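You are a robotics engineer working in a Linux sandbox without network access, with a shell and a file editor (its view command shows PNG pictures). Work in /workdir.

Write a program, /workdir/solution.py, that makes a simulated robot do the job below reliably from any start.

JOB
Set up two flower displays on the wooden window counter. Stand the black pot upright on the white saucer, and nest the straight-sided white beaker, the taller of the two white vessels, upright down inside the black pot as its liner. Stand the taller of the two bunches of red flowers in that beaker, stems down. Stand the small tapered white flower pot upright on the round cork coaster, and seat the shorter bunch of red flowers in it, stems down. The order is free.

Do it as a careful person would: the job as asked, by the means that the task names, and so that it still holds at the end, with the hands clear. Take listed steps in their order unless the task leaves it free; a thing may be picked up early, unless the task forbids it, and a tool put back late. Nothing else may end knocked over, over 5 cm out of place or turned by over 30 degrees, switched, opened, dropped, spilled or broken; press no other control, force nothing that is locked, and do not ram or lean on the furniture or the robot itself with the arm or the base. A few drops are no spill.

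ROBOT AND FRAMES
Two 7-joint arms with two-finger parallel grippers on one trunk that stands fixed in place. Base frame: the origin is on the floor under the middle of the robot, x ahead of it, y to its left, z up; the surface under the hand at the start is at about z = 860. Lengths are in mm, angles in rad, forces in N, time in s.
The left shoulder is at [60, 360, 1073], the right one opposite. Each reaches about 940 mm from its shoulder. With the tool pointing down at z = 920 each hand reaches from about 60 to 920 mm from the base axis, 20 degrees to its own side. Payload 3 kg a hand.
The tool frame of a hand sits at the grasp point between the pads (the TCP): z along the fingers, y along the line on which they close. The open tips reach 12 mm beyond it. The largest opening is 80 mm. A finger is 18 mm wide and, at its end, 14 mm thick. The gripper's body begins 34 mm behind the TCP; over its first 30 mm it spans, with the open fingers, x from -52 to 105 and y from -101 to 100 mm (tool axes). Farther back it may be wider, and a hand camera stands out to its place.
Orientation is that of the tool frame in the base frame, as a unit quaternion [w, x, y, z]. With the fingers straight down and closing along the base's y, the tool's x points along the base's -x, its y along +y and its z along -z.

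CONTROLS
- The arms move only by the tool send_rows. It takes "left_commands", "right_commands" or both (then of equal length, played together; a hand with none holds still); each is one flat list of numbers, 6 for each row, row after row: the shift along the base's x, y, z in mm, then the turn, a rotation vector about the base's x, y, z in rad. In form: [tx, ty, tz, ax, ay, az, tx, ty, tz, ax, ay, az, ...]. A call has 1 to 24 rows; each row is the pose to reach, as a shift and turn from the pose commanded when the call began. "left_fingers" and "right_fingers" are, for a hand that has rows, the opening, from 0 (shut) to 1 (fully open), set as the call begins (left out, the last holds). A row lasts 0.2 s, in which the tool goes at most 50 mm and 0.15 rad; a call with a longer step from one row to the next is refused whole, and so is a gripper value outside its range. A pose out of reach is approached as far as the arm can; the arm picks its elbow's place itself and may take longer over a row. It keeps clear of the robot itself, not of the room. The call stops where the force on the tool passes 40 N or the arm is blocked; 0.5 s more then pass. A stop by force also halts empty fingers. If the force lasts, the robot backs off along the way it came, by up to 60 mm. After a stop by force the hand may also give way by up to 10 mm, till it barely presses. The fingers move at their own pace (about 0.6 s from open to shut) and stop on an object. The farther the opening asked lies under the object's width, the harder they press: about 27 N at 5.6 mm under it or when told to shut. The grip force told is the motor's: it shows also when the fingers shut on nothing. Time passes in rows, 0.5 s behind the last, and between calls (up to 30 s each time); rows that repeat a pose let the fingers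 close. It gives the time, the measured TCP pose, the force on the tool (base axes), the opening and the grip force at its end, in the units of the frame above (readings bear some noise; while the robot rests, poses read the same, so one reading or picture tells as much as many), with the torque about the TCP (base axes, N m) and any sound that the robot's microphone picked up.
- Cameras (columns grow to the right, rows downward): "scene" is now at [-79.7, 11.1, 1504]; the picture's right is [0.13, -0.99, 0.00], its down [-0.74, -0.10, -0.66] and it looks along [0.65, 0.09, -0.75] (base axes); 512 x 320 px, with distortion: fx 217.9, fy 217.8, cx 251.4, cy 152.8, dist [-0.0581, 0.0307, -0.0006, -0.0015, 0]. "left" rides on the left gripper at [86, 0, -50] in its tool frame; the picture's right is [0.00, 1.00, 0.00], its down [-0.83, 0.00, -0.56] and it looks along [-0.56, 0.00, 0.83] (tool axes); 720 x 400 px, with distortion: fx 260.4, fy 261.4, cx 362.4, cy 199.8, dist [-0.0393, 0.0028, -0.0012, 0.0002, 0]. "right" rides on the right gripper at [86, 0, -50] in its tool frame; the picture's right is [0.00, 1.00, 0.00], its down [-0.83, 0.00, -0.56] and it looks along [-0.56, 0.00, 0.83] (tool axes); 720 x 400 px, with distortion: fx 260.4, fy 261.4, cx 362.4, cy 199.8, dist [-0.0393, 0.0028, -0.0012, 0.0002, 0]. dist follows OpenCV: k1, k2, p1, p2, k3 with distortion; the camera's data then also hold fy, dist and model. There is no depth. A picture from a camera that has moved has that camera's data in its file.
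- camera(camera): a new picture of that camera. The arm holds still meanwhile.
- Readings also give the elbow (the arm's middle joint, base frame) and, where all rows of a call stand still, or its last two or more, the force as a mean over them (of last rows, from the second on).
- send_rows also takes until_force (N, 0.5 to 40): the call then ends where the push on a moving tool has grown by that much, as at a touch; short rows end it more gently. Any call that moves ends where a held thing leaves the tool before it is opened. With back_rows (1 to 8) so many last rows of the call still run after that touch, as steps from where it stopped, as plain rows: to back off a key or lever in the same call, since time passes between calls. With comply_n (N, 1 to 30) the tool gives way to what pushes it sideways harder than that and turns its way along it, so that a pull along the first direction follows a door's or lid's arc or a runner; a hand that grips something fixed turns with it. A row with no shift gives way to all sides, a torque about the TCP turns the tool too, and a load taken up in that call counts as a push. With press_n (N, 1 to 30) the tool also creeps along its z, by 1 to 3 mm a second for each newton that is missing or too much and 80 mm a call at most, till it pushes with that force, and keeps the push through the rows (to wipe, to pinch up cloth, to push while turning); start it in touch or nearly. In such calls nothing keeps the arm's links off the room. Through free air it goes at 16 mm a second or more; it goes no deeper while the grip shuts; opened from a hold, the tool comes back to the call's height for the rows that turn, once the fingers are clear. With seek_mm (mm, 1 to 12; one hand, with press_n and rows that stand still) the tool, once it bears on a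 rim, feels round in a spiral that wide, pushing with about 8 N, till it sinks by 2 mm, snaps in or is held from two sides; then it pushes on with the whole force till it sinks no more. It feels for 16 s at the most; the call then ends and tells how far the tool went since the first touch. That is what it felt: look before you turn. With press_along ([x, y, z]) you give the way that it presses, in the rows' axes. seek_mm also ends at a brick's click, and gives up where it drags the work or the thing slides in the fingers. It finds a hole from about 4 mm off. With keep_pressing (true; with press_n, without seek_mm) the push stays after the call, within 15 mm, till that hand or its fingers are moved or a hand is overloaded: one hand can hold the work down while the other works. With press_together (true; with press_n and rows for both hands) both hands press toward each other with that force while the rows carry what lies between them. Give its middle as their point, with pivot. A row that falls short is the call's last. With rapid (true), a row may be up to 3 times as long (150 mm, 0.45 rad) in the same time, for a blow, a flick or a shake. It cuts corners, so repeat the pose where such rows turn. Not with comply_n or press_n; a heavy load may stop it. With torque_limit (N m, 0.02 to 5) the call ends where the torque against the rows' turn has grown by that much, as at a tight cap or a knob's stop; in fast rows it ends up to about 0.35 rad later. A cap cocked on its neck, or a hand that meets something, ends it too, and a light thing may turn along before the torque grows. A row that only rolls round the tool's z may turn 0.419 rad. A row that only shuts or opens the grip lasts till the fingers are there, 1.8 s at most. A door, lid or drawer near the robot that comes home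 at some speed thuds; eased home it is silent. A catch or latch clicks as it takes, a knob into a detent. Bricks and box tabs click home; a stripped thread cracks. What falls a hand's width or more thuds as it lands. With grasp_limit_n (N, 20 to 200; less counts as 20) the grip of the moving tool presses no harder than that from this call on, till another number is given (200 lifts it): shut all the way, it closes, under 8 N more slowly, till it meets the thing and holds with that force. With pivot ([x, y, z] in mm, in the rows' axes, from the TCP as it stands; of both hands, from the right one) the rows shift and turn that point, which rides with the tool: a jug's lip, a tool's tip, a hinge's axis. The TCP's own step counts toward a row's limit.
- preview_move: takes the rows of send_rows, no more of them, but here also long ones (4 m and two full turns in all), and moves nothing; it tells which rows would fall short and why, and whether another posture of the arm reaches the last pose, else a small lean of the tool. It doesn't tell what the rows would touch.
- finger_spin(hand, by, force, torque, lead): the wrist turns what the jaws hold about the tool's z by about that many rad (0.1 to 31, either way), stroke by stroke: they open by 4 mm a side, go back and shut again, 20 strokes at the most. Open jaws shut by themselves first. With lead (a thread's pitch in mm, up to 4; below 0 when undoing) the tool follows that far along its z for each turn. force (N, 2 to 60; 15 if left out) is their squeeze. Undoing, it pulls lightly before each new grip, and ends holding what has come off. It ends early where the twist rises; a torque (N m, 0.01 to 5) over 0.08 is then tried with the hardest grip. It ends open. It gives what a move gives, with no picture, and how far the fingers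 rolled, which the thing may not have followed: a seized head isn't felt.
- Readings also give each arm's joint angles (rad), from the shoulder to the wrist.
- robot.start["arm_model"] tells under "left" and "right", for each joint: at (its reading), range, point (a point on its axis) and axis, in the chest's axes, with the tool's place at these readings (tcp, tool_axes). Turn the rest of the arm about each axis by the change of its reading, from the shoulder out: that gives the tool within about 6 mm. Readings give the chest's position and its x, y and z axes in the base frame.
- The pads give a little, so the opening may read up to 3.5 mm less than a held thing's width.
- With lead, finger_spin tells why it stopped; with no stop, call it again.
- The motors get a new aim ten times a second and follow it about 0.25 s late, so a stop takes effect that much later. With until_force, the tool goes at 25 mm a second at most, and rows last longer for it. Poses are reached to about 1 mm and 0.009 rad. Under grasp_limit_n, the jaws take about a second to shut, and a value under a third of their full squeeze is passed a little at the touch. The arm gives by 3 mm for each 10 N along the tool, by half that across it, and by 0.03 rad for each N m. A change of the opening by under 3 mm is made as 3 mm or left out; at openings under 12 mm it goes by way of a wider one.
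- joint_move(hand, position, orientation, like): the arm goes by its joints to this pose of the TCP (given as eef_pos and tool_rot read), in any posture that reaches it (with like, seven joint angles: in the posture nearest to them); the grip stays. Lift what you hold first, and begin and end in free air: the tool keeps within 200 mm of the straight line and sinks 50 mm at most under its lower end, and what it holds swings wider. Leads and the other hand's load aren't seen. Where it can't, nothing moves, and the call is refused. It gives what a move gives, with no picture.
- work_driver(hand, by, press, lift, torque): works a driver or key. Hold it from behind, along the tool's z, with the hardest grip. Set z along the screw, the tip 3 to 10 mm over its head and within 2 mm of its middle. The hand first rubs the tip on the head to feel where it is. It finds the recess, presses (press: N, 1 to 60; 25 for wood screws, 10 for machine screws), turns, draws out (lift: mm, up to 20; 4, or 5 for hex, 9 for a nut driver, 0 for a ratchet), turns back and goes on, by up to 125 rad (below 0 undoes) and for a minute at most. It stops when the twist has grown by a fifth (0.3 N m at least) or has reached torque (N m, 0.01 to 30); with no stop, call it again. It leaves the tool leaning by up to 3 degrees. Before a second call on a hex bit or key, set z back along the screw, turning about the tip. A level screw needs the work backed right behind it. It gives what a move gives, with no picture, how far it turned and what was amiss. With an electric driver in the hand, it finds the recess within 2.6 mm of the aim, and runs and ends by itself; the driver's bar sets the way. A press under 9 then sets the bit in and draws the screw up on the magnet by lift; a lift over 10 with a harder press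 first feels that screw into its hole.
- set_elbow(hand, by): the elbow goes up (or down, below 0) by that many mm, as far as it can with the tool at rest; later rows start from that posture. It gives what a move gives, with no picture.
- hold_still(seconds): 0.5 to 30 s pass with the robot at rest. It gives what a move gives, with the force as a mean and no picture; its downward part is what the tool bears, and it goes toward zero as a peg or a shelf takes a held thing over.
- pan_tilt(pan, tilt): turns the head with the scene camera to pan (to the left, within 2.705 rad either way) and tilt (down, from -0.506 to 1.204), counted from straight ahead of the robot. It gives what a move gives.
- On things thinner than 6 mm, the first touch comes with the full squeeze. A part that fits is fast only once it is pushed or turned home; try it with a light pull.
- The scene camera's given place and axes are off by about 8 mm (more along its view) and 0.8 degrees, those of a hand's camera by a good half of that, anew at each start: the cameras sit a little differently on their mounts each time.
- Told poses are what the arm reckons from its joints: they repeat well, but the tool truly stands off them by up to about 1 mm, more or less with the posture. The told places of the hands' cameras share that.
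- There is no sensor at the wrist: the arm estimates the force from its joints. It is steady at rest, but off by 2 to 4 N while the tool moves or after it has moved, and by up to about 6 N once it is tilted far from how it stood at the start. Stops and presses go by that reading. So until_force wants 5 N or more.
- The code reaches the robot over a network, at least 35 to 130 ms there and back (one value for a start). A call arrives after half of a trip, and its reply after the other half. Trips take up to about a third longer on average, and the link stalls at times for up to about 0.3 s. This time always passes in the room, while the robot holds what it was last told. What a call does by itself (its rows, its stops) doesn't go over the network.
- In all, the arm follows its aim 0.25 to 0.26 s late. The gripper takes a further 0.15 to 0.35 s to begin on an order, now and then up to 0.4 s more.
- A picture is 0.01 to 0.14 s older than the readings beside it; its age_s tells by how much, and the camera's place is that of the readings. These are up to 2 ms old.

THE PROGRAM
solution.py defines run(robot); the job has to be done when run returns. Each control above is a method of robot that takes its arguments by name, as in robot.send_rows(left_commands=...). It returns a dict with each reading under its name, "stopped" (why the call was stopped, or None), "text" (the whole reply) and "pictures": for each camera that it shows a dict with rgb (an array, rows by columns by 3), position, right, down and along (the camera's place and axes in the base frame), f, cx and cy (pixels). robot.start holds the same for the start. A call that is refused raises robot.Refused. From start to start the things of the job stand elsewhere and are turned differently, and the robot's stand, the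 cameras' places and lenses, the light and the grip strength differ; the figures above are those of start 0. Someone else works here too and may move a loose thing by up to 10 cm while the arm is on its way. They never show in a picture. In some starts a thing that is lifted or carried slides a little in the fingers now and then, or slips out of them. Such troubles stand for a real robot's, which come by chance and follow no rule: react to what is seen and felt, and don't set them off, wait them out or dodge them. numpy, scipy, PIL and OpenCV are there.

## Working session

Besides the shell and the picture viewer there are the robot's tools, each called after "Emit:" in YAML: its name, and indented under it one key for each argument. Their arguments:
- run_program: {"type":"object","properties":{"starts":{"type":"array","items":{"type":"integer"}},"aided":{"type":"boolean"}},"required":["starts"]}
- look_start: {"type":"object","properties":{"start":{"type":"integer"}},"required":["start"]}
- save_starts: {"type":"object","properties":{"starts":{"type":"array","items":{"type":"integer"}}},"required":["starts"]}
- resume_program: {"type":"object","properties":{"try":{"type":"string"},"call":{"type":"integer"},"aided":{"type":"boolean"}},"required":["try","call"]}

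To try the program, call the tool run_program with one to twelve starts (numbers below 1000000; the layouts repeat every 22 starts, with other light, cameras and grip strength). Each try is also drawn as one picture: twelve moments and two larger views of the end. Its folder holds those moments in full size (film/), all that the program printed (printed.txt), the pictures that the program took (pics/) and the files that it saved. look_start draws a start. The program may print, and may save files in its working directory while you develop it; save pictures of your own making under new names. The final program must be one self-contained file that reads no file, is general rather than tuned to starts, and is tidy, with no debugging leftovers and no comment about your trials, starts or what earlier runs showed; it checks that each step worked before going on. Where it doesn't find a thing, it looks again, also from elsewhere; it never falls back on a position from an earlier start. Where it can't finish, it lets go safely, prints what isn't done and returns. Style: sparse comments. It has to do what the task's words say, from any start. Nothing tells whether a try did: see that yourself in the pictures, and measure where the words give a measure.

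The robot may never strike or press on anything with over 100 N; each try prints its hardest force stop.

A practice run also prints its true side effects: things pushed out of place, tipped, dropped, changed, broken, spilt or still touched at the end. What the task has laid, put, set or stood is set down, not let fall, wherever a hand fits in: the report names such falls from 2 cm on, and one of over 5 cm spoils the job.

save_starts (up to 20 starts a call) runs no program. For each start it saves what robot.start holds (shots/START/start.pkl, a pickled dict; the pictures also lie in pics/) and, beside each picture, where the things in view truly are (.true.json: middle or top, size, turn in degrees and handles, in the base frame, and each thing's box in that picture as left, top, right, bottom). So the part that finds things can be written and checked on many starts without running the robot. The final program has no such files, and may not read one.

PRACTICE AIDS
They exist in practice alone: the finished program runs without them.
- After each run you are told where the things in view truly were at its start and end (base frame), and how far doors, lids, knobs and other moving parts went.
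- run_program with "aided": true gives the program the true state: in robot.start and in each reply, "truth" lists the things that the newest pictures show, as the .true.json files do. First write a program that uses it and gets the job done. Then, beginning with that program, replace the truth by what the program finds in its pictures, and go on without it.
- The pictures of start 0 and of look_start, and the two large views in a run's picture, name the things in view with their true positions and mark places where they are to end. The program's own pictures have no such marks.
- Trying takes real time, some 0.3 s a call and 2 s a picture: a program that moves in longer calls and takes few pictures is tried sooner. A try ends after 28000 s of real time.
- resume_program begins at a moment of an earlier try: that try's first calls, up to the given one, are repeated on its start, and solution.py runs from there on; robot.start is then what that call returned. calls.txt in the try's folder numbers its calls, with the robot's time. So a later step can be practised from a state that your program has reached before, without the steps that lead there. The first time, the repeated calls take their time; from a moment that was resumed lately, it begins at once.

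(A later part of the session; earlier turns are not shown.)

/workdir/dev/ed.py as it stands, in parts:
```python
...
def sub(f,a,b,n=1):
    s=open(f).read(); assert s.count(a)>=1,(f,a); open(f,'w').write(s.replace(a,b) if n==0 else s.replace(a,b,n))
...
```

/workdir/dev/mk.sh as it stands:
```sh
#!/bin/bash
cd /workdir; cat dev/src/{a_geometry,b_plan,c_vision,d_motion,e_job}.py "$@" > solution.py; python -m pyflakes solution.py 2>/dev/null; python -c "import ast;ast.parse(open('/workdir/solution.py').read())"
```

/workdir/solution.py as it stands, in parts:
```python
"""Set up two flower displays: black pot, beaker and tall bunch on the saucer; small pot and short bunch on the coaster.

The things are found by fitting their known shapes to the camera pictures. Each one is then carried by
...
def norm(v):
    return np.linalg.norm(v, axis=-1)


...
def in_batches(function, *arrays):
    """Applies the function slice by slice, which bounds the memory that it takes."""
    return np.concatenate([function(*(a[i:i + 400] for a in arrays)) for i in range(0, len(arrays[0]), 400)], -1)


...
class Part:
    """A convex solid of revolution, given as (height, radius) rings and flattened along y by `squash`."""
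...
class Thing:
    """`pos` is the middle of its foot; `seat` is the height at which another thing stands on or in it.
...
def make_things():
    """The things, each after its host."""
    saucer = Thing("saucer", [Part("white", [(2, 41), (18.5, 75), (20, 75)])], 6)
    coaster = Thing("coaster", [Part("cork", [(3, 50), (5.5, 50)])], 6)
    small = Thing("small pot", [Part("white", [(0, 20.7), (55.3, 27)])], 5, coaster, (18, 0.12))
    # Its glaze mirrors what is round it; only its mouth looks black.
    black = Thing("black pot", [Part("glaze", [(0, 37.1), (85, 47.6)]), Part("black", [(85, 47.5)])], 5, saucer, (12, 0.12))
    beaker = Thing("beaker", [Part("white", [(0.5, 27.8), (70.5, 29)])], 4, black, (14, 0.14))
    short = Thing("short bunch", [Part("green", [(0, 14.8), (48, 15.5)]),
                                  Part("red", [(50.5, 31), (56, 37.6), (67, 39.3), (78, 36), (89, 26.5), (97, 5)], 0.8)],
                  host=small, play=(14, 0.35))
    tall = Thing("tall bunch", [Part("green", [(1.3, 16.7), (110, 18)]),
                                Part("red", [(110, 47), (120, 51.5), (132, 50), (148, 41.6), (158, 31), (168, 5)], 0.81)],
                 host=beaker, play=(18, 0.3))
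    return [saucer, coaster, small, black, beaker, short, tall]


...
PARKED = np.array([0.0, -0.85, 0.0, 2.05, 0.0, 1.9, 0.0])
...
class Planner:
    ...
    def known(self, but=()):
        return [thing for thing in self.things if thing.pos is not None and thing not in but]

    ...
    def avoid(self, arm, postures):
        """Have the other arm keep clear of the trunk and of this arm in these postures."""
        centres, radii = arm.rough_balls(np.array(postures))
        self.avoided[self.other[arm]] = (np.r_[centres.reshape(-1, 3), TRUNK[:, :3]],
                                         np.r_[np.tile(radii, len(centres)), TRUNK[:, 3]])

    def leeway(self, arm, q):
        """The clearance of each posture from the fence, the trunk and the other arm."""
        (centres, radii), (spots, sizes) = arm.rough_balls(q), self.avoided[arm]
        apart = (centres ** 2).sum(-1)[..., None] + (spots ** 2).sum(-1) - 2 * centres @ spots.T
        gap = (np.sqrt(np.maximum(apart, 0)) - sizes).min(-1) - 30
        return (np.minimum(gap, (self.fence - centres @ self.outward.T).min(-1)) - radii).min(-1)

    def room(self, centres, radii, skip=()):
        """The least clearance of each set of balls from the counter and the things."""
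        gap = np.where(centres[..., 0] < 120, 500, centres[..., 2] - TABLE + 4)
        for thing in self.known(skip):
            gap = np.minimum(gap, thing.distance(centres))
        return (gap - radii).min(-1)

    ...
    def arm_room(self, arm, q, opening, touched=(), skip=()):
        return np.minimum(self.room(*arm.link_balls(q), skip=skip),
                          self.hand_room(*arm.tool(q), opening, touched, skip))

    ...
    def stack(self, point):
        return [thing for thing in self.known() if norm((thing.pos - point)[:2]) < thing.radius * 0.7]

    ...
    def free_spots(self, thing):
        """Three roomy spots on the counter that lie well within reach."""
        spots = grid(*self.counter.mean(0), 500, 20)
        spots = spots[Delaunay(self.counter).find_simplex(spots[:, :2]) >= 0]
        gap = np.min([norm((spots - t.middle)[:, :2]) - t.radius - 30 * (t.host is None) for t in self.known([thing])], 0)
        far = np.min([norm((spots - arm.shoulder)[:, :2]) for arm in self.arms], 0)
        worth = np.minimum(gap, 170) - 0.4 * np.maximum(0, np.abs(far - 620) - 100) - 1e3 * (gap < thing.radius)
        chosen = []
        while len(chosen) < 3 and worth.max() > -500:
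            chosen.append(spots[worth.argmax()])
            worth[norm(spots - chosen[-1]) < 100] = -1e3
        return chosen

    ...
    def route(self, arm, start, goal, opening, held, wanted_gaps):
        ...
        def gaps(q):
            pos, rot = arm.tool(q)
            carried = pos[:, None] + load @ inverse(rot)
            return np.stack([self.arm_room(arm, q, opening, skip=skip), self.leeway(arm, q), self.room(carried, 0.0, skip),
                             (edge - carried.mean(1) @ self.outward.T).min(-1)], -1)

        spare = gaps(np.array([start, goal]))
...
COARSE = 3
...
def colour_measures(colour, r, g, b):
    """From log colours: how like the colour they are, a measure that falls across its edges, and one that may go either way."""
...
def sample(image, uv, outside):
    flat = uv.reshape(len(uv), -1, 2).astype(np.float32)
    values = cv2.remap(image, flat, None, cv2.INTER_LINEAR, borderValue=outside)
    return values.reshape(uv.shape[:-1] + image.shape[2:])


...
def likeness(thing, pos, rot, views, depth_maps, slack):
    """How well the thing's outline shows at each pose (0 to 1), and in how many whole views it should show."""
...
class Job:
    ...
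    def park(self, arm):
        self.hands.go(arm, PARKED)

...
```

```bash
cd /workdir && cat dev/src/c_vision.py
```

```text
# ---------------------------------------------------------------- seeing

COARSE = 3
WORKSPACE = grid(650, 0, 700, 10)
WORKSPACE = WORKSPACE[np.abs(WORKSPACE[:, 0] - 650) < 480]


def ramp(value, zero, one):
    return np.clip((value - zero) / (one - zero), 0, 1)


def colour_measures(colour, r, g, b):
    """From log colours: how like the colour they are, a measure that falls across its edges, and one that may go either way."""
    rg, gb = r - g, g - b
    if colour == "white":
        return ramp(rg, 0.36, 0.26) * ramp(gb, 0.3, 0.2) * ramp(g, 4.0, 4.4), (2 * b - 1.5 * r) / 0.3, g / 0.25
    if colour == "cork":
        like = ramp(gb - rg, -0.06, 0.03) * ramp(gb, 0.14, 0.22) * ramp(rg, 0.03, 0.1) * ramp(g, 4.2, 4.6)
        return like, (gb - rg + 0.3 * g) / 0.15, 0 * g
    if colour == "black":
        return ramp(r, 4.8, 4.3) * ramp(rg, 0.55, 0.35), -r / 0.4, 0 * g
    if colour == "glaze":
        return ramp(rg - gb, 0.5, 0.3), -r / 0.25, 0 * g
    if colour == "green":
        return ramp(gb - rg, 0.08, 0.24) * ramp(rg, 0.4, 0.2), (gb - rg) / 0.25, 0 * g
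    return ramp(rg - gb, 0.25, 0.45), (rg - gb) / 0.35, 0 * g


def contrast(inside, outside):
    return np.maximum(inside[..., 1] - outside[..., 1], np.abs(inside[..., 2] - outside[..., 2]))


def sample(image, uv, outside):
    flat = uv.reshape(len(uv), -1, 2).astype(np.float32)
    values = cv2.remap(image, flat, None, cv2.INTER_LINEAR, borderValue=outside)
    return values.reshape(uv.shape[:-1] + image.shape[2:])


class Camera:
    """How a camera truly sits on its mount: a shift and a turn from its given place, in its own axes."""

    def __init__(self, shift, turn):
        self.error = np.zeros(6)
        self.sigma = np.repeat([shift, turn], 3)


class View:
    def __init__(self, camera, picture, robot_balls):
        self.camera, self.picture = camera, picture
        self.given = camera_axes(picture)
        self.log_rgb = np.log(cv2.GaussianBlur(picture["rgb"].astype(np.float32), (0, 0), 0.7) + 8)
        self.aim()
        rows, columns = picture["rgb"].shape[:2]
        self.robot_depth = np.full((rows // COARSE, columns // COARSE), 1e4, np.float32)
        centres, radii = robot_balls
        uv, depth = self.project(centres)
        for i in np.argsort(-depth):
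            far = norm(centres[i] - self.eye)
            if depth[i] > 0.4 * far and far > radii[i] + 12:
                size = picture["f"] * radii[i] / depth[i] * np.sqrt(far / depth[i])
                cv2.circle(self.robot_depth, tuple(int(a) for a in uv[i] / COARSE), int(size / COARSE + 1), depth[i], -1)

    def aim(self):
        self.eye = self.picture["position"] + self.given @ self.camera.error[:3]
        self.axes = self.given @ from_rotvec(self.camera.error[3:])

    def project(self, points):
        p = self.picture
        local = (points - self.eye) @ self.axes
        depth = np.maximum(local[..., 2], 0.3 * norm(local) + 1e-6)
        x, y = local[..., 0] / depth, local[..., 1] / depth
        k1, k2, p1, p2, k3 = p["dist"]
        r2 = np.minimum(x * x + y * y, 3)
        gain = 1 + r2 * (k1 + r2 * (k2 + r2 * k3))
        u = x * gain + 2 * p1 * x * y + p2 * (r2 + 2 * x * x)
        v = y * gain + 2 * p2 * x * y + p1 * (r2 + 2 * y * y)
        return np.stack([p["f"] * u + p["cx"], p["fy"] * v + p["cy"]], -1), local[..., 2]

    def measure(self, colour, uv):
        return np.nan_to_num(np.stack(colour_measures(colour, *np.moveaxis(sample(self.log_rgb, uv, np.nan), -1, 0)), -1))

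    def depth_map(self, things):
        """How far off the robot and these things are at each pixel; vessels are open at the top."""
        quads = []
        for thing in things:
            for part in thing.parts:
                uv, depth = self.project(thing.pos + part.points(16, True).reshape(-1, 16, 3) @ thing.rot.T)
                mesh = np.dstack([uv / COARSE, depth])
                beside = np.roll(mesh, 1, 1)
                quads.extend(np.stack([mesh[:-1], beside[:-1], beside[1:], mesh[1:]], 2).reshape(-1, 4, 3))
        image = np.full_like(self.robot_depth, 1e4)
        for quad in sorted(quads, key=lambda quad: -quad[:, 2].max()):
            if quad[:, 2].min() > 10:
                cv2.fillConvexPoly(image, quad[:, :2].round().astype(np.int32), quad[:, 2].max())
        return cv2.erode(np.minimum(image, self.robot_depth), None)

    @staticmethod
    def in_sight(uv, depth, depth_map):
        return (sample(depth_map, (uv - 1) / COARSE, -1e6) > depth - 3) & (depth > 25)

    def outlines(self, thing, pos, rot, depth_map, count):
        """The outline of each part at each of these poses, as points in space and in the picture."""
        ways = level(np.arange(count) * TURN / count)[:, :2]
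        every = np.arange(len(pos))[:, None]
        found, head = [], None
        for part in reversed(thing.parts):
            corners = pos[:, None] + part.points(count * 2 // 3) @ inverse(rot)
            uv, depth = self.project(corners)
            extent = uv @ ways.T
            hull = np.dstack([uv, depth, corners])[every, extent.argmax(1)]
            edges = np.roll(hull, -1, 1) - hull
            lengths = norm(edges[..., :2]) + 1e-9
            ends = lengths.cumsum(1)
            at = ends[:, -1:] * (np.arange(count) + 0.5) / count
            i = (ends[:, None] < at[..., None]).sum(2)
            points = hull[every, i] + edges[every, i] * (1 - (ends[every, i] - at) / lengths[every, i])[..., None]
            uv, depth = points[..., :2], points[..., 2]
            scale = self.picture["f"] / np.maximum(depth, 20)
            seen = self.in_sight(uv, depth, depth_map)
            if head is None:
                turned_away = (len(part.rings) == 1) & (((self.eye - corners[:, 0]) * rot[:, :, 2]).sum(1) < 0)
                head = extent.max(1) - 1e4 * turned_away[:, None]
                seen &= ~turned_away[:, None]
            else:
                seen &= (uv @ ways.T - head[:, None]).max(2) > 3 * scale
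            found.append((part, points[..., 3:], uv, unit(edges[every, i][..., 1::-1]) * [1, -1], scale, seen))
        return found


def likeness(thing, pos, rot, views, depth_maps, slack):
    """How well the thing's outline shows at each pose (0 to 1), and in how many whole views it should show."""
    total, weight = np.zeros(len(pos)), np.zeros(len(pos))
    for view, depth_map in zip(views, depth_maps):
        for part, _, uv, normal, scale, seen in view.outlines(thing, pos, rot, depth_map, 24):
            reach = normal * np.hypot(1.6, np.hypot(slack, part.fuzz) * scale)[..., None]
            inside, outside = view.measure(part.colour, uv - reach), view.measure(part.colour, uv + reach)
            worth = seen * np.minimum(1, scale / 0.5) / 24 / len(thing.parts)
            total += (worth * inside[..., 0] * np.minimum(contrast(inside, outside), 1)).sum(1)
            weight += worth.sum(1)
    return total / np.maximum(weight, 1e-6), weight


def edge_rows(view, thing, depth_map, reach):
    """Finds the thing's edges near its outline: their offsets and weights, and the slopes by thing and camera."""
    rows = []
    for part, *outline in view.outlines(thing, thing.pos[None], thing.rot[None], depth_map, 60):
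        points, uv, normal, scale, seen = (a[0] for a in outline)
        points, uv, normal, scale = points[seen], uv[seen], normal[seen], scale[seen]
        if len(points) < 4:
            continue
        step = max(0.5, 0.3 * part.fuzz * scale.mean())
        span = np.hypot(2.0, np.hypot(reach, 1.5 * part.fuzz) * scale.mean())
        offsets = np.arange(-int(span / step) - 6, int(span / step) + 7) * step
        tangent = normal[:, ::-1] * [1, -1] * max(1, 1.5 * scale.mean())
        lines = uv[:, None] + normal[:, None] * offsets[:, None]
        profile = np.mean([view.measure(part.colour, lines + k * tangent[:, None]) for k in (-1, 0, 1)], 0)
        fall = contrast(profile[:, 3:-7], profile[:, 7:-3])
        like = profile[:, :-10, 0] * (1 - 0.6 * profile[:, 10:, 0])
        offsets = offsets[5:-5]
        strength = like * np.sqrt(fall) * np.exp(-0.5 * (offsets / span) ** 2)
        near = np.abs(offsets - offsets[strength.argmax(1), None]) < 2.5 * step
        mass = near * fall ** 2 + 1e-12
        offset = (mass * offsets).sum(1) / mass.sum(1)
        weight = ramp(strength.max(1), 0.15, 0.6)

        slope = np.stack([((view.project(points + 0.1 * axis)[0] - view.project(points)[0]) * normal).sum(1) / 0.1
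                          for axis in (X, Y, Z)], 1)
        by_thing = np.c_[slope, np.cross(points - thing.pos, slope)]
        by_camera = -np.c_[slope @ view.given, np.cross(points - view.eye, slope) @ view.given]
        noise = np.hypot(0.5, part.fuzz * scale)
        rows.append(np.c_[offset / noise, weight, by_thing / noise[:, None], by_camera / noise[:, None]])
    return np.concatenate(rows) if rows else np.zeros((0, 14))


def fit(freedom, views, world, reaches, cameras=()):
    """Moves things, and the mounts of these cameras, till the outlines lie on the edges in the views.

    `freedom` gives for each thing the covariance of the shift and turn that it may take.
    """
    unknowns = [*freedom, *cameras]
    slot = {item: slice(6 * i, 6 * i + 6) for i, item in enumerate(unknowns)}
    stiffness = block_diag(*[np.linalg.inv(c) for c in freedom.values()], *[np.diag(c.sigma ** -2) for c in cameras])
    moved = np.concatenate([np.zeros(6)] * len(freedom) + [camera.error for camera in cameras])
    depth_maps = {(view, thing): view.depth_map([t for t in world if t is not thing])
                  for view in views for thing in freedom}
    for reach in reaches:
        found = []
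        for (view, thing), depth_map in depth_maps.items():
            rows = edge_rows(view, thing, depth_map, reach)
            slopes = np.zeros((len(rows), len(moved)))
            slopes[:, slot[thing]] = rows[:, 2:8]
            if view.camera in slot:
                slopes[:, slot[view.camera]] = rows[:, 8:]
            found.append(np.c_[rows[:, :2], slopes])
        found = np.concatenate(found)
        offset, weight, slopes = found[:, 0], found[:, 1], found[:, 2:]
        change = np.zeros(len(moved))
        for spread in (reach, reach / 2, 1.5, 1.5):
            pull = slopes.T * 0.2 * weight / (1 + ((offset - slopes @ change) / max(spread, 1.5)) ** 2)
            change = np.linalg.solve(pull @ slopes + stiffness, pull @ offset - stiffness @ moved)
        moved += change
        for thing in freedom:
            thing.pos = thing.pos + change[slot[thing]][:3]
            thing.rot = from_rotvec(change[slot[thing]][3:]) @ thing.rot
        for camera in cameras:
            camera.error = moved[slot[camera]].copy()
        for view in views:
            view.aim()


def freedom(shifts, turns, axes=np.eye(3), lever=np.zeros(3)):
    """The covariance of a thing's pose that may shift along and turn about these axes, `lever` from their origin."""
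    frame = block_diag(axes, axes)
    frame[:3, 3:] = np.cross(axes.T, lever).T
    return frame @ np.diag(np.square([*shifts, *turns])) @ frame.T


def resting_freedom(thing):
    yaw = 1e-3 if thing.round else 0.25
    if thing.lean > 0.6:
        return freedom((15, 15, 1.5), (0.04, 0.04, 0.3))
    if thing.pos[2] < TABLE + 2 or thing.round:
        return freedom((20, 20, 0.05), (1e-3, 1e-3, yaw))
    return freedom((2, 2, 1), (0.1, 0.1, yaw))


def resting_poses(thing, spots, lying):
    """The ways in which the thing could rest on the counter with its main part over these spots, or on its host."""
    if lying:
        tilts = spin(0, np.linspace(1.15, 1.6, 46))
        low = (thing.points() @ inverse(tilts))[..., 2].min(1)
        best = (tilts[:, 2, 2] * thing.height / 2 - low).argmin()
        rot = spin(2, np.arange(20) * TURN / 20) @ tilts[best]
        offset = -rot[:, :, 2] * [1, 1, 0] * thing.parts[-1].rings[[0, -1], 0].mean() - low[best] * Z
    else:
        rot = spin(2, [0.0] if thing.round else np.arange(4) * TURN / 8)
        offset = np.zeros((len(rot), 3))
    pos, rots = (spots[:, None] + offset).reshape(-1, 3), np.tile(rot, (len(spots), 1, 1))
    if not lying and thing.host and thing.host.pos is not None:
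        if not thing.round:
            leans = from_rotvec(np.r_[[0 * Z], 0.17 * level(np.arange(8) * TURN / 8)])
            rot = (leans[:, None] @ rot).reshape(-1, 3, 3)
        pos, rots = np.r_[pos, np.tile(thing.goal, (len(rot), 1))], np.r_[rots, rot]
    return pos, rots


class Eyes:
    CLEAR, FAINT, VISIBLE = 0.62, 0.42, 0.12

    def __init__(self, hands, planner):
        self.hands, self.planner = hands, planner
        self.cameras = {"scene": Camera(6, 0.01), "left": Camera(3, 0.006), "right": Camera(3, 0.006)}
        self.slack = 8.0

    def view(self, name, picture=None):
        picture = picture or self.hands.call("camera", camera=name)["pictures"][name]
        balls = zip(*(self.hands.balls(arm) for arm in self.planner.arms))
        return View(self.cameras[name], picture, [np.concatenate(both) for both in balls])

    def shows(self, thing, views):
        depth_maps = [view.depth_map(self.planner.known([thing])) for view in views]
        like, weight = likeness(thing, thing.pos[None], thing.rot[None], views, depth_maps, self.slack)
        return like[0], weight[0]

    def tell_ends(self, thing, views):
        """A lying beaker has one outline either way round, but its foot is lit best at the top, its mouth at the bottom."""
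        disc = np.concatenate([radius * level(np.arange(12) * TURN / 12) for radius in (10, 19)]) @ thing.rot.T
        axis, reversed_by = thing.rot[:, 2], 0
        for view, side in product(views, (1, -1)):
            end = thing.middle + side * axis * thing.height / 2
            facing = unit(view.eye - end) @ axis
            uv, depth = view.project(end + disc[None])
            if side * facing > 0.2 and view.in_sight(uv, depth, view.depth_map(self.planner.known([thing]))).all():
                reversed_by += facing * sample(view.log_rgb, uv, 0)[0, :, 1] @ disc[:, 2]
        if reversed_by > 0:
            thing.pos, thing.rot = thing.pos + axis * thing.height, thing.rot @ spin(0, np.pi)

    def settle(self, thing, views):
        """Fits the thing as it would rest and, if that shows badly, as it might hang on something."""
        for _ in range(2):
            fit({thing: resting_freedom(thing)}, views, self.planner.known(), (9, 6, 4, 3))
            if not self.planner.rest(thing):
                break
        if thing.name == "beaker" and thing.lean > 1.2:
            self.tell_ends(thing, views)
        shown, pose = self.shows(thing, views), (thing.pos, thing.rot)
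        if 0.2 < shown[0] < self.CLEAR and thing.host and len(views) > 1:
            fit({thing: freedom((10, 10, 10), (0.3, 0.3, 0.3))}, views, self.planner.known(), (12, 9, 6, 4, 3))
            loose = self.shows(thing, views)
            if loose[0] > max(self.CLEAR, shown[0] + 0.2) and thing.surface()[:, 2].min() > TABLE - 3:
                return loose
            thing.pos, thing.rot = pose
        return shown

    def search(self, thing, views, spots, may_lie=True, least=FAINT):
        """Looks for the thing at these spots and on its host; tells whether it was found."""
        others = self.planner.known([thing])
        depth_maps = [view.depth_map(others) for view in views]
        part, best = thing.parts[-1], (least, thing.pos, thing.rot)
        for lying in (False, True)[:1 + bool(may_lie and thing.host)]:
            height = thing.radius * 0.8 if lying else part.rings[[0, -1], 0].mean()
            rings = thing.radius * np.array([0.5, 1.6])[:, None, None] * level(np.arange(6) * TURN / 6)
            probes = spots[:, None, None] + height * Z + rings
            colour = np.array([view.measure(part.colour, view.project(probes)[0])[..., 0].mean(2) for view in views])
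            blob = (colour[..., 0] * (1.2 - colour[..., 1])).sum(0)
            for other in others:
                if other.host and thing.host:
                    blob *= other.distance(spots + height * Z) > 0.7 * thing.radius
            order = np.argsort(-blob)[:250 if lying else 900]
            pos, rot = resting_poses(thing, spots[order[blob[order] > 0.03]], lying)
            if not len(pos):
                continue
            like, weight = in_batches(lambda *poses: likeness(thing, *poses, views, depth_maps, max(5, self.slack)), pos, rot)
            worth = like * weight / (weight + 0.3)
            for _ in range(3):
                i = worth.argmax()
                if worth[i] < 0.2:
                    break
                thing.pos, thing.rot = pos[i], rot[i]
                like, weight = self.settle(thing, views)
                doubt = 0.1 * len(views)
                score = min(1, weight / 0.3) * (like * weight + 0.3 * doubt) / (weight + doubt) - 0.06 * lying
                if score > best[0] and not self.planner.clashes(thing):
                    best = score, thing.pos, thing.rot
                worth[(norm(pos - pos[i]) < 18) & (rot[:, :, 2] @ rot[i, :, 2] > 0.9)] = 0
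        score, thing.pos, thing.rot = best
        return score > least

    def locate(self, thing, views):
        """Updates the thing's pose: True if it is seen at or near its place, None if that is hidden, else False."""
        pose, nearby = (thing.pos, thing.rot), grid(*thing.middle[:2], 176, 8)
        like, weight = self.settle(thing, views)
        least = self.FAINT if norm(thing.pos - pose[0]) < 5 else self.CLEAR
        if like > least and weight > self.VISIBLE and not self.planner.clashes(thing):
            if like < self.CLEAR:
                self.search(thing, views, nearby, least=like + 0.2)
            return True
        thing.pos, thing.rot = pose
        return self.search(thing, views, nearby) if weight > self.VISIBLE else None

    def find(self, thing, views):
        """Searches the whole counter unless the thing is hidden or shows well at its place; False if it is lost."""
        seen = thing.pos is not None and self.locate(thing, views)
        like = self.shows(thing, views)[0] if seen else 0
        if seen is None or like > 0.75:
            return True
        return self.search(thing, views, WORKSPACE, least=max(self.FAINT, like + 0.15)) or seen

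    def glance(self, views):
        """Follows things that are plainly gone from their places; tells whether there were any."""
        gone = False
        for thing in self.planner.known([self.hands.held]):
            like, weight = self.shows(thing, views)
            if like < 0.2 and weight > 0.5:
                before = thing.middle
                gone |= self.search(thing, views, grid(*before[:2], 176, 8)) and norm(thing.middle - before) > 12
        return gone

    def refit_held(self, views):
        """The held thing can shift and turn only between the pads."""
        thing, (pos, rot) = self.hands.held, self.hands.tool(self.hands.holder)
        free = freedom((4, 1.2, 4), (0.025, 0.1, 0.025), rot, thing.pos - pos)
        fit({thing: free}, views, self.planner.known(), (12, 9, 6, 4, 3, 3))
        self.hands.hold(self.hands.holder, thing)

    def find_all(self, views):
        """Finds the things afresh, and with them the true mounts of the cameras."""
        things = self.planner.things
        for thing in things:
            thing.pos = None
        for thing in sorted(things, key=lambda thing: -thing.radius if thing.round else 1 / thing.radius):
            self.search(thing, views, WORKSPACE, may_lie=False)
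        for _ in range(2 if self.planner.known() else 0):
            known = self.planner.known()
            fit({thing: resting_freedom(thing) for thing in known}, views, known, (14, 9, 6, 4, 3, 3),
                list(self.cameras.values()))
            self.sort_vessels(views)

    def sort_vessels(self, views):
        """Tells the two white vessels apart by which way round their shapes fit better."""
        pair = [thing for thing in self.planner.known() if thing.host and thing.parts[0].colour == "white"]
        if len(pair) == 2:
            tried = []
            for places in ([t.pos for t in pair], [t.pos for t in pair[::-1]]):
                pair[0].pos, pair[1].pos = places
                fit({thing: resting_freedom(thing) for thing in pair}, views, self.planner.known(), (9, 6, 4, 3))
                tried.append((sum(likeness(t, t.pos[None], t.rot[None], views, [v.robot_depth for v in views], 0)[0][0]
                                  for t in pair), [t.pos for t in pair]))
            pair[0].pos, pair[1].pos = max(tried, key=lambda way: way[0])[1]
```

```bash
cd /workdir && cat dev/src/e_job.py
```

```text
# ---------------------------------------------------------------- the job

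class Job:
    def __init__(self, robot):
        self.start = robot.start
        self.arms = [Arm(robot.start, side) for side in ("left", "right")]
        self.things = make_things()
        self.planner = Planner(self.arms, self.things)
        self.hands = Hands(robot, self.planner)
        self.eyes = Eyes(self.hands, self.planner)
        self.plan = None
        for arm in self.arms:
            for q in (PARKED, self.hands.joints(arm)):
                centres, radii = arm.rough_balls(q)
                self.planner.widen_fence(centres[0, radii < 70], 100)

    def park(self, arm):
        self.hands.go(arm, PARKED)

    def post_camera(self, arm, postures):
        try:
            self.hands.go(arm, *postures[:4])
        except Failed:
            return False
        if self.hands.opening(arm) < 75:
            self.hands.fingers(arm, 80)
        return True

    def overlook(self, arm, point, views, distances):
        """Adds a view down on the point from this hand's camera, unlike the views so far, if the arm can get there."""
        def dislike(sight, right):
            return sum(3 * np.exp(-norm(sight[:, -1] - view.eye) / 150)
                       + 1.5 * (view.camera is self.eyes.cameras[arm.side]) * np.maximum(0, right @ view.axes[:, 0]) ** 3
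                       for view in views)

        other = self.planner.other[arm]
        self.park(other)
        self.planner.avoid(other, [PARKED])
        postures = self.planner.viewpoints(arm, point, self.hands.joints(arm), (1.0, 0.8, 1.25), distances, dislike)
        if self.post_camera(arm, postures):
            views.append(self.eyes.view(arm.side))

    def survey(self):
        eyes, planner = self.eyes, self.planner
        views = [eyes.view(name, picture) for name, picture in self.start["pictures"].items()]
        for arm in self.arms:
            self.park(arm)
        for pan in (None, 0.5, -0.5, 0.0):
            if pan is not None:
                self.hands.call("pan_tilt", pan=pan, tilt=0.75)
            views.append(eyes.view("scene"))
            eyes.find_all(views)
            if len(planner.known()) == len(self.things) and not pan:
                break
        places = [thing.pos for thing in planner.known()] or [np.array([550, 0, TABLE])]
        planner.widen_fence(places, 175)
        for arm in self.arms:
            for _ in range(4):
                self.overlook(arm, np.mean(places, 0) + 30 * Z, views, (440, 380, 500))
        eyes.slack = 4.0
        eyes.find_all(views)
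        eyes.slack = 1.5
        if len(planner.known()) < 3:
            raise Failed("the things weren't found")
        planner.widen_fence([thing.pos for thing in planner.known()], 175)
        planner.counter = np.array([thing.pos[:2] for thing in planner.known()])

    def review(self, point):
        """Looks at everything anew, most closely round the point; what isn't found counts as lost."""
        near, far = sorted(self.arms, key=lambda arm: norm(arm.shoulder - point))
        views, missing = [], []
        for count, arm in enumerate((near, near, far, far, near)):
            self.overlook(arm, point + 30 * Z, views, (340, 420) if count < 2 else (420, 500))
            if count == 1:
                views.append(self.eyes.view("scene"))
            if count > 0:
                missing = self.check_all(views)
                if not missing:
                    break
        for thing in missing:
            thing.pos = None
        self.planner.widen_fence([thing.middle for thing in self.planner.known()] or [point], 100)

    def check_all(self, views):
        """Updates the things' poses and returns those that aren't found. A bunch in place vouches for what it hides."""
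        vouched = set()
        for thing in self.planner.known()[::-1]:
            like, weight = self.eyes.shows(thing, views)
            if thing.seated and (thing in vouched or not thing.round and like > Eyes.CLEAR and weight > Eyes.VISIBLE):
                vouched.add(thing.host)
        return [thing for thing in self.things if thing not in vouched and not self.eyes.find(thing, views)]

    def check_grip(self, stopped=None):
        plan = self.plan
        if not plan.grip.width[0] < self.hands.opening(plan.arm) < plan.grip.width[1]:
            raise Failed(f"the {plan.thing.name} isn't in the hand")
        if stopped:
            raise Failed(stopped)

    def take(self):
        plan, hands, eyes = self.plan, self.hands, self.eyes
        arm, grip, thing = plan.arm, plan.grip, plan.thing
        planned_pos, planned_rot = thing.pos + thing.rot @ grip.pos, thing.rot
        lift = np.diff(arm.tool(plan.lift[[0, -1]])[0], axis=0)[0]
        self.planner.failed_grasps.append((arm, planned_pos, planned_rot @ grip.rot))
        self.park(self.planner.other[arm])
        hands.fingers(arm, grip.free)
        hands.go(arm, plan.approach[0])
        for look in range(5):
            before = thing.middle
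            views = [eyes.view(arm.side)]
            if not eyes.locate(thing, views):
                views.append(eyes.view("scene"))
                if not eyes.locate(thing, views):
                    raise Failed(f"the {thing.name} isn't seen at its place")
            rot = grip.frame(thing.rot, planned_rot)
            pos = thing.pos + rot @ grip.pos
            if eyes.glance(views) or norm(pos - planned_pos) > 12 or norm(to_rotvec(rot @ planned_rot.T)) > 0.3:
                raise Failed("things have moved")
            if not hands.reaches(arm, rot @ grip.rot, pos, pos + 0.9 * lift):
                raise Failed(f"the {thing.name} needs another grasp")
            if look > 0 and norm(thing.middle - before) < 2:
                break
            stopped = hands.line(arm, pos + rot @ grip.back, rot @ grip.rot, step=5, force=15)
            if stopped:
                raise Failed(stopped)
        else:
            raise Failed(f"the {thing.name} doesn't keep still")

        stopped = hands.line(arm, pos, rot @ grip.rot, step=4, force=9)
        like, weight = eyes.shows(thing, [eyes.view(arm.side)])
        if norm(hands.tool(arm)[0] - pos) > 5 or (like < 0.15 and weight > 0.3):
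            hands.shift(arm, rot @ grip.back, step=6)
            raise Failed(stopped or f"the {thing.name} isn't between the fingers")
        hands.fingers(arm, grip.tight)
        hands.hold(arm, thing)
        self.check_grip()
        self.check_grip(hands.shift(arm, lift, step=8))
        before = thing.middle
        eyes.refit_held([eyes.view(arm.side)])
        if norm(thing.middle - before) > 9 and len(self.planner.failed_grasps) < 8:
            hands.shift(arm, -lift, step=4, force=7)
            self.let_go()
            raise Failed(f"the {thing.name} slides in the fingers")
        self.planner.failed_grasps.pop()

    def post_watcher(self):
        """Sets the free hand's camera to watch the set-down along the line on which the fingers close."""
        plan, planner = self.plan, self.planner
        arm, watcher = plan.arm, planner.other[plan.arm]
        centres, radii = arm.rough_balls(plan.descent[0])
        body = norm(centres[0] - arm.tool(plan.descent[0])[0]) > 50
        closing = arm.tool(plan.descent[0])[1][0, :, 1]

        def dislike(sight, right):
            gap = (norm(sight[:, :, None] - centres[0, body]) - radii[body]).min((1, 2))
            return (np.maximum(0, 12 - gap) / 8) ** 2 + 3 * (right @ closing) ** 2

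        planner.avoid(arm, [plan.descent[0], plan.descent[-1], plan.retreat[-1]])
        point = (plan.goal + 3 * plan.thing.pos) / 4
        postures = planner.viewpoints(watcher, point, self.hands.joints(watcher), (0.5, 0.35, 0.7),
                                      (230, 290, 360, 440), dislike)
        if not self.post_camera(watcher, postures):
            self.park(watcher)
        return watcher.side

    def replan_set_down(self, to_host):
        """Plans the set-down anew for the thing as it now sits in the hand: on its host, else on the counter."""
        plan, planner = self.plan, self.planner
        arm, thing = plan.arm, plan.thing
        self.park(planner.other[arm])
        planner.avoid(planner.other[arm], [PARKED])
        pos, rot = self.hands.tool(arm)
        grip = replace(plan.grip, pos=(pos - thing.pos) @ thing.rot, rot=thing.rot.T @ rot)
        goals = [(thing.host, thing.goal)] if to_host else []
        for host, goal in goals + [(None, spot) for spot in planner.free_spots(thing)]:
            drop = planner.set_down(arm, thing, grip, goal, self.hands.joints(arm))
            if drop:
                self.plan = Plan(thing, host, arm, grip, plan.approach, plan.lift, *drop)
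                return
        raise Failed(f"there is no way to set the {thing.name} down")

    def locate_host(self, views):
        """Updates the goal. A host that is sunk in another hardly shows, so it is taken to move with that one."""
        host = self.plan.host
        outer = host.host if host.sunk else host
        before, offset = outer.pos, host.pos - outer.pos
        seen = self.eyes.locate(outer, views)
        sight = unit((outer.pos - views[-1].eye) * [1, 1, 0])
        depth = (outer.pos - before) @ sight
        if abs(depth) < 8 and self.eyes.shows(outer, views[:1])[1] < Eyes.VISIBLE:
            outer.pos = outer.pos - depth * sight  # the watcher's low view alone tells depth badly
        host.pos = outer.pos + offset
        if seen is False or not host.done:
            raise Failed(f"the {host.name} isn't at its place")
        self.plan.goal = self.plan.thing.goal

    def line_up(self, cameras, aside):
        """Stands the held thing upright over its goal, `aside` along the closing line; False if that takes a new plan."""
        plan, hands, eyes = self.plan, self.hands, self.eyes
        arm, thing = plan.arm, plan.thing
        hover, hover_rot = (a[0] for a in arm.tool(plan.descent[0]))
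        for look in range(4):
            views = [eyes.view(name) for name in cameras]
            self.check_grip()
            eyes.glance(views)
            if plan.host:
                self.locate_host(views)
            eyes.refit_held(views)
            pos, rot = hands.tool(arm)
            goal = plan.goal + aside * rot[:, 1] * [1, 1, 0]
            tilt = to_rotvec(swing(thing.rot[:, 2], Z)) * (thing.lean > 0.025)
            for left in (0, 0.05, 0.1, 0.14):
                turn = from_rotvec(unit(tilt) * max(0, norm(tilt) - left))
                low = goal + turn @ (pos - thing.pos)
                high = np.r_[low[:2], max(hover[2], low[2] + 15)]
                if hands.reaches(arm, turn @ rot, high, low + plan.short * Z):
                    break
            else:
                return False
            if norm(high - hover) > 18 or norm(to_rotvec(turn @ rot @ hover_rot.T)) > 0.2:
                return False
            settled = look > 0 and norm((goal - thing.pos)[:2]) < 2.5
            self.check_grip(hands.line(arm, hands.aim[arm][0] + high - pos, turn @ hands.aim[arm][1], step=6))
            if settled:
                break
        return True

    def lower(self):
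        """Lowers the held thing till it touches; False if it does so too early, and then it is raised again."""
        plan, hands = self.plan, self.hands
        arm, thing = plan.arm, plan.thing
        top, short = hands.aim[arm][0], plan.short
        if not hands.shift(arm, (plan.goal[2] + short + 14 - thing.pos[2]) * Z, step=3, force=8):
            hands.shift(arm, -(short + 20) * Z, step=2, force=6)
        self.check_grip()
        if thing.pos[2] - plan.goal[2] > short + 7:
            self.check_grip(hands.line(arm, top, step=6))
            return False
        if short:
            hands.shift(arm, 2 * Z)
        return True

    def let_go(self):
        plan, hands = self.plan, self.hands
        hands.held = None
        hands.fingers(plan.arm, plan.grip.free)
        hands.shift(plan.arm, hands.aim[plan.arm][1] @ plan.grip.rot.T @ plan.grip.back, step=5, force=15)

    def put(self):
        cameras, misses = None, 0
        for attempt in range(8):
            if cameras is None:
                self.hands.go(self.plan.arm, self.plan.descent[0])
                self.check_grip()
                cameras = [self.plan.arm.side, self.post_watcher()]
            lined_up = self.line_up(cameras, (0, 4, -4)[misses % 3])
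            if lined_up and self.lower():
                break
            misses += lined_up
            if not lined_up or misses % 3 == 0:
                self.replan_set_down(self.plan.host and attempt < 4 and misses < 3)
                cameras = None
        else:
            raise Failed(f"the {self.plan.thing.name} couldn't be set down")
        plan, thing = self.plan, self.plan.thing
        self.let_go()
        thing.pos, thing.rot = np.r_[thing.pos[:2], plan.goal[2]], swing(thing.rot[:, 2], Z) @ thing.rot
        seen = self.eyes.locate(thing, [self.eyes.view(name) for name in cameras])
        if not seen or (plan.host and not thing.seated):
            raise Failed(f"the {thing.name} isn't seen standing in its place")

    def free_hand(self):
        """After a failure: sets down what is still held, and draws the hand up and away."""
        plan, hands, thing = self.plan, self.hands, self.hands.held
        if not thing:
            return
        if plan.grip.width[0] < hands.opening(plan.arm) < plan.grip.width[1]:
            try:
                self.replan_set_down(False)
                hands.go(plan.arm, self.plan.descent[0])
            except Failed as failure:
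                print("Setting it down where it is:", failure)
            hands.shift(plan.arm, (TABLE - 6 - thing.pos[2]) * Z, step=3, force=7)
        self.let_go()
        thing.pos, thing.rot = np.r_[thing.pos[:2], TABLE], swing(thing.rot[:, 2], Z) @ thing.rot
        self.planner.rest(thing)
        if self.planner.clashes(thing):
            thing.pos = None

    def work(self):
        self.survey()
        doubt, idle = None, 0
        for _ in range(30):
            try:
                self.free_hand()
                if doubt is not None:
                    self.review(doubt)
                    doubt = None
                self.plan = self.planner.next_carry()
                if self.plan:
                    idle, doubt = 0, self.plan.thing.pos
                    self.take()
                    self.put()
                    doubt = None
                    continue
                undone = [thing.pos[:2] for thing in self.planner.known() if not thing.done]
                self.review(np.r_[undone[idle % len(undone)] if undone else self.planner.counter.mean(0), TABLE])
                self.planner.failed_grasps.clear()
                idle += 1
                if idle > 2 or all(thing.done for thing in self.things):
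                    return
            except Failed as failure:
                print("Looking again:", failure)
                if self.plan and self.plan.thing.pos is not None:
                    doubt = np.r_[self.plan.thing.middle[:2], TABLE]

    def finish(self):
        for action in (self.free_hand, *(lambda arm=arm: self.park(arm) for arm in self.arms)):
            try:
                action()
            except Failed as failure:
                print("While clearing the hands:", failure)
        undone = [f"{thing.name} on the {thing.host.name}" for thing in self.things if thing.host and not thing.done]
        print("Not done: " + "; ".join(undone) if undone else "Both flower displays are set up.")


def run(robot):
    job = Job(robot)
    try:
        job.work()
    except Failed as failure:
        print("Giving up:", failure)
    job.finish()
```

```bash
cd /workdir && cp -r dev/src dev/src_v022 && dev/mk.sh && awk 'length>120{print FILENAME": "FNR": "length}' dev/src/*.py; python - <<'E'
import ast,re,collections
src=open('/workdir/solution.py').read()
t=ast.parse(src)
names=[n.name for n in ast.walk(t) if isinstance(n,(ast.FunctionDef,ast.ClassDef))]
for n in t.body:
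    if isinstance(n,ast.Assign):
        for x in ast.walk(n.targets[0]):
            if isinstance(x,ast.Name): names.append(x.id)
for n in set(names):
    c=len(re.findall(r'\b'+n+r'\b',src))
    if c<2: print('unused',n)
for a in set(re.findall(r'self\.(\w+)',src)):
    if len(re.findall(r'\.'+a+r'\b',src))<2 and a not in names: print('attr',a)
E
grep -n '#' solution.py; wc solution.py
```

```text
dev/src/a_geometry.py: 179: 124
dev/src/a_geometry.py: 182: 121
dev/src/a_geometry.py: 185: 122
dev/src/b_plan.py: 6: 124
dev/src/b_plan.py: 181: 122
dev/src/b_plan.py: 239: 123
dev/src/c_vision.py: 15: 128
dev/src/c_vision.py: 63: 121
dev/src/c_vision.py: 82: 122
dev/src/c_vision.py: 268: 124
dev/src/c_vision.py: 315: 126
dev/src/e_job.py: 35: 121
dev/src/e_job.py: 201: 122
unused run
attr keyed
86:# ---------------------------------------------------------------- the things
178:    # Its glaze mirrors what is round it; only its mouth looks black.
200:    short: float = 0.0  # the hand meets the host's rim this far before the thing is down
201:    keyed: bool = False  # it has to follow the thing's turn about its own axis
223:            # Pinch the wall, with the pads parallel to its slope.
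229:            # No finger fits between it and the black pot, so the fingers spread inside it.
238:            # Its head is wider than the jaws: take the stems, with the hand just under the head.
254:# ---------------------------------------------------------------- the arms
258:# Balls (x, y, z, radius) that cover the right arm's links, by the joint whose frame carries them.
391:# ---------------------------------------------------------------- planning
394:# Clearances on a route, roomy and then scant: arm to things, arm to its bounds, load to things, load to the counter's edge.
692:# ---------------------------------------------------------------- seeing
1083:# ---------------------------------------------------------------- moving
1180:# ---------------------------------------------------------------- the job
1371:            outer.pos = outer.pos - depth * sight  # the watcher's low view alone tells depth badly
 1513  9040 73765 solution.py
```

```bash
cd /workdir/dev && cat ed.py && python - <<'E'
from ed import *
sub(A,'''"""Set up two flower displays: black pot, beaker and tall bunch on the saucer; small pot and short bunch on the coaster.
''','''"""Sets up two flower displays: black pot, beaker and tall bunch on the saucer, small pot and short bunch on the cork.
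''') if False else None
sub(A,'''    black = Thing("black pot", [Part("glaze", [(0, 37.1), (85, 47.6)]), Part("black", [(85, 47.5)])], 5, saucer, (12, 0.12))
''','''    black = Thing("black pot", [Part("glaze", [(0, 37.1), (85, 47.6)]), Part("black", [(85, 47.5)])],
                  5, saucer, (12, 0.12))
''')
sub(A,'''    short = Thing("short bunch", [Part("green", [(0, 14.8), (48, 15.5)]),
                                  Part("red", [(50.5, 31), (56, 37.6), (67, 39.3), (78, 36), (89, 26.5), (97, 5)], 0.8)],
                  host=small, play=(14, 0.35))
    tall = Thing("tall bunch", [Part("green", [(1.3, 16.7), (110, 18)]),
                                Part("red", [(110, 47), (120, 51.5), (132, 50), (148, 41.6), (158, 31), (168, 5)], 0.81)],
                 host=beaker, play=(18, 0.3))
''','''    head = Part("red", [(50.5, 31), (56, 37.6), (67, 39.3), (78, 36), (89, 26.5), (97, 5)], 0.8)
    short = Thing("short bunch", [Part("green", [(0, 14.8), (48, 15.5)]), head], host=small, play=(14, 0.35))
    head = Part("red", [(110, 47), (120, 51.5), (132, 50), (148, 41.6), (158, 31), (168, 5)], 0.81)
    tall = Thing("tall bunch", [Part("green", [(1.3, 16.7), (110, 18)]), head], host=beaker, play=(18, 0.3))
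''')
sub(B,'''# Clearances on a route, roomy and then scant: arm to things, arm to its bounds, load to things, load to the counter's edge.
''','''# Route clearances, roomy and then scant: arm to things, arm to its bounds, load to things, load to the counter's edge.
''')
sub(B,'''        gap = np.min([norm((spots - t.middle)[:, :2]) - t.radius - 30 * (t.host is None) for t in self.known([thing])], 0)
''','''        gap = np.min([norm((spots - t.middle)[:, :2]) - t.radius - 30 * (t.host is None)
                      for t in self.known([thing])], 0)
''')
sub(B,'''            return np.stack([self.arm_room(arm, q, opening, skip=skip), self.leeway(arm, q), self.room(carried, 0.0, skip),
                             (edge - carried.mean(1) @ self.outward.T).min(-1)], -1)
''','''            return np.stack([self.arm_room(arm, q, opening, skip=skip), self.leeway(arm, q),
                             self.room(carried, 0.0, skip), (edge - carried.mean(1) @ self.outward.T).min(-1)], -1)
''')
sub(C,'''    """From log colours: how like the colour they are, a measure that falls across its edges, and one that may go either way."""
''','''    """From log colours: their likeness to the colour, a measure that falls at its edges, and one that may also rise."""
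''')
sub(C,'''                cv2.circle(self.robot_depth, tuple(int(a) for a in uv[i] / COARSE), int(size / COARSE + 1), depth[i], -1)
''','''                centre = tuple(int(a) for a in uv[i] / COARSE)
                cv2.circle(self.robot_depth, centre, int(size / COARSE + 1), depth[i], -1)
''')
sub(C,'''        return np.nan_to_num(np.stack(colour_measures(colour, *np.moveaxis(sample(self.log_rgb, uv, np.nan), -1, 0)), -1))
''','''        channels = np.moveaxis(sample(self.log_rgb, uv, np.nan), -1, 0)
        return np.nan_to_num(np.stack(colour_measures(colour, *channels), -1))
''')
sub(C,'''        """A lying beaker has one outline either way round, but its foot is lit best at the top, its mouth at the bottom."""
''','''        """Tells a lying beaker's ends apart: its foot is lit best at the top, its mouth at the bottom."""
''')
sub(C,'''            like, weight = in_batches(lambda *poses: likeness(thing, *poses, views, depth_maps, max(5, self.slack)), pos, rot)
''','''            slack = max(5, self.slack)
            like, weight = in_batches(lambda *poses: likeness(thing, *poses, views, depth_maps, slack), pos, rot)
''')
sub(E,'''            return sum(3 * np.exp(-norm(sight[:, -1] - view.eye) / 150)
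                       + 1.5 * (view.camera is self.eyes.cameras[arm.side]) * np.maximum(0, right @ view.axes[:, 0]) ** 3
                       for view in views)

''','''            return sum(3 * np.exp(-norm(sight[:, -1] - view.eye) / 150)
                       + 1.5 * (view.camera is camera) * np.maximum(0, right @ view.axes[:, 0]) ** 3 for view in views)

''')
sub(E,'''        other = self.planner.other[arm]
        self.park(other)
        self.planner.avoid(other, [PARKED])
        postures''','''        camera, other = self.eyes.cameras[arm.side], self.planner.other[arm]
        self.park(other)
        self.planner.avoid(other, [PARKED])
        postures''')
sub(E,'''        """Stands the held thing upright over its goal, `aside` along the closing line; False if that takes a new plan."""
''','''        """Holds the thing upright over its goal, `aside` along the closing line; False if that takes a new plan."""
''')
E
cd /workdir; dev/mk.sh; awk 'length>120{print FILENAME": "FNR": "length}' solution.py; head -8 solution.py; tail -12 solution.py
```

```text
A,B,C,D,E=['/workdir/dev/src/%s.py'%n for n in('a_geometry','b_plan','c_vision','d_motion','e_job')]
def sub(f,a,b,n=1):
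    s=open(f).read(); assert s.count(a)>=1,(f,a); open(f,'w').write(s.replace(a,b) if n==0 else s.replace(a,b,n))
def between(f,a,b,new):
    s=open(f).read(); i=s.index(a); j=s.index(b,i) if b else len(s); open(f,'w').write(s[:i]+new+s[j:])
"""Set up two flower displays: black pot, beaker and tall bunch on the saucer; small pot and short bunch on the coaster.

The things are found by fitting their known shapes to the camera pictures. Each one is then carried by
a planned grasp and path, and every stage is checked by the grip readings and by new pictures.
Lengths are in mm, angles in rad.
"""
from dataclasses import dataclass, replace
from itertools import combinations, product
                print("While clearing the hands:", failure)
        undone = [f"{thing.name} on the {thing.host.name}" for thing in self.things if thing.host and not thing.done]
        print("Not done: " + "; ".join(undone) if undone else "Both flower displays are set up.")


def run(robot):
    job = Job(robot)
    try:
        job.work()
    except Failed as failure:
        print("Giving up:", failure)
    job.finish()
```

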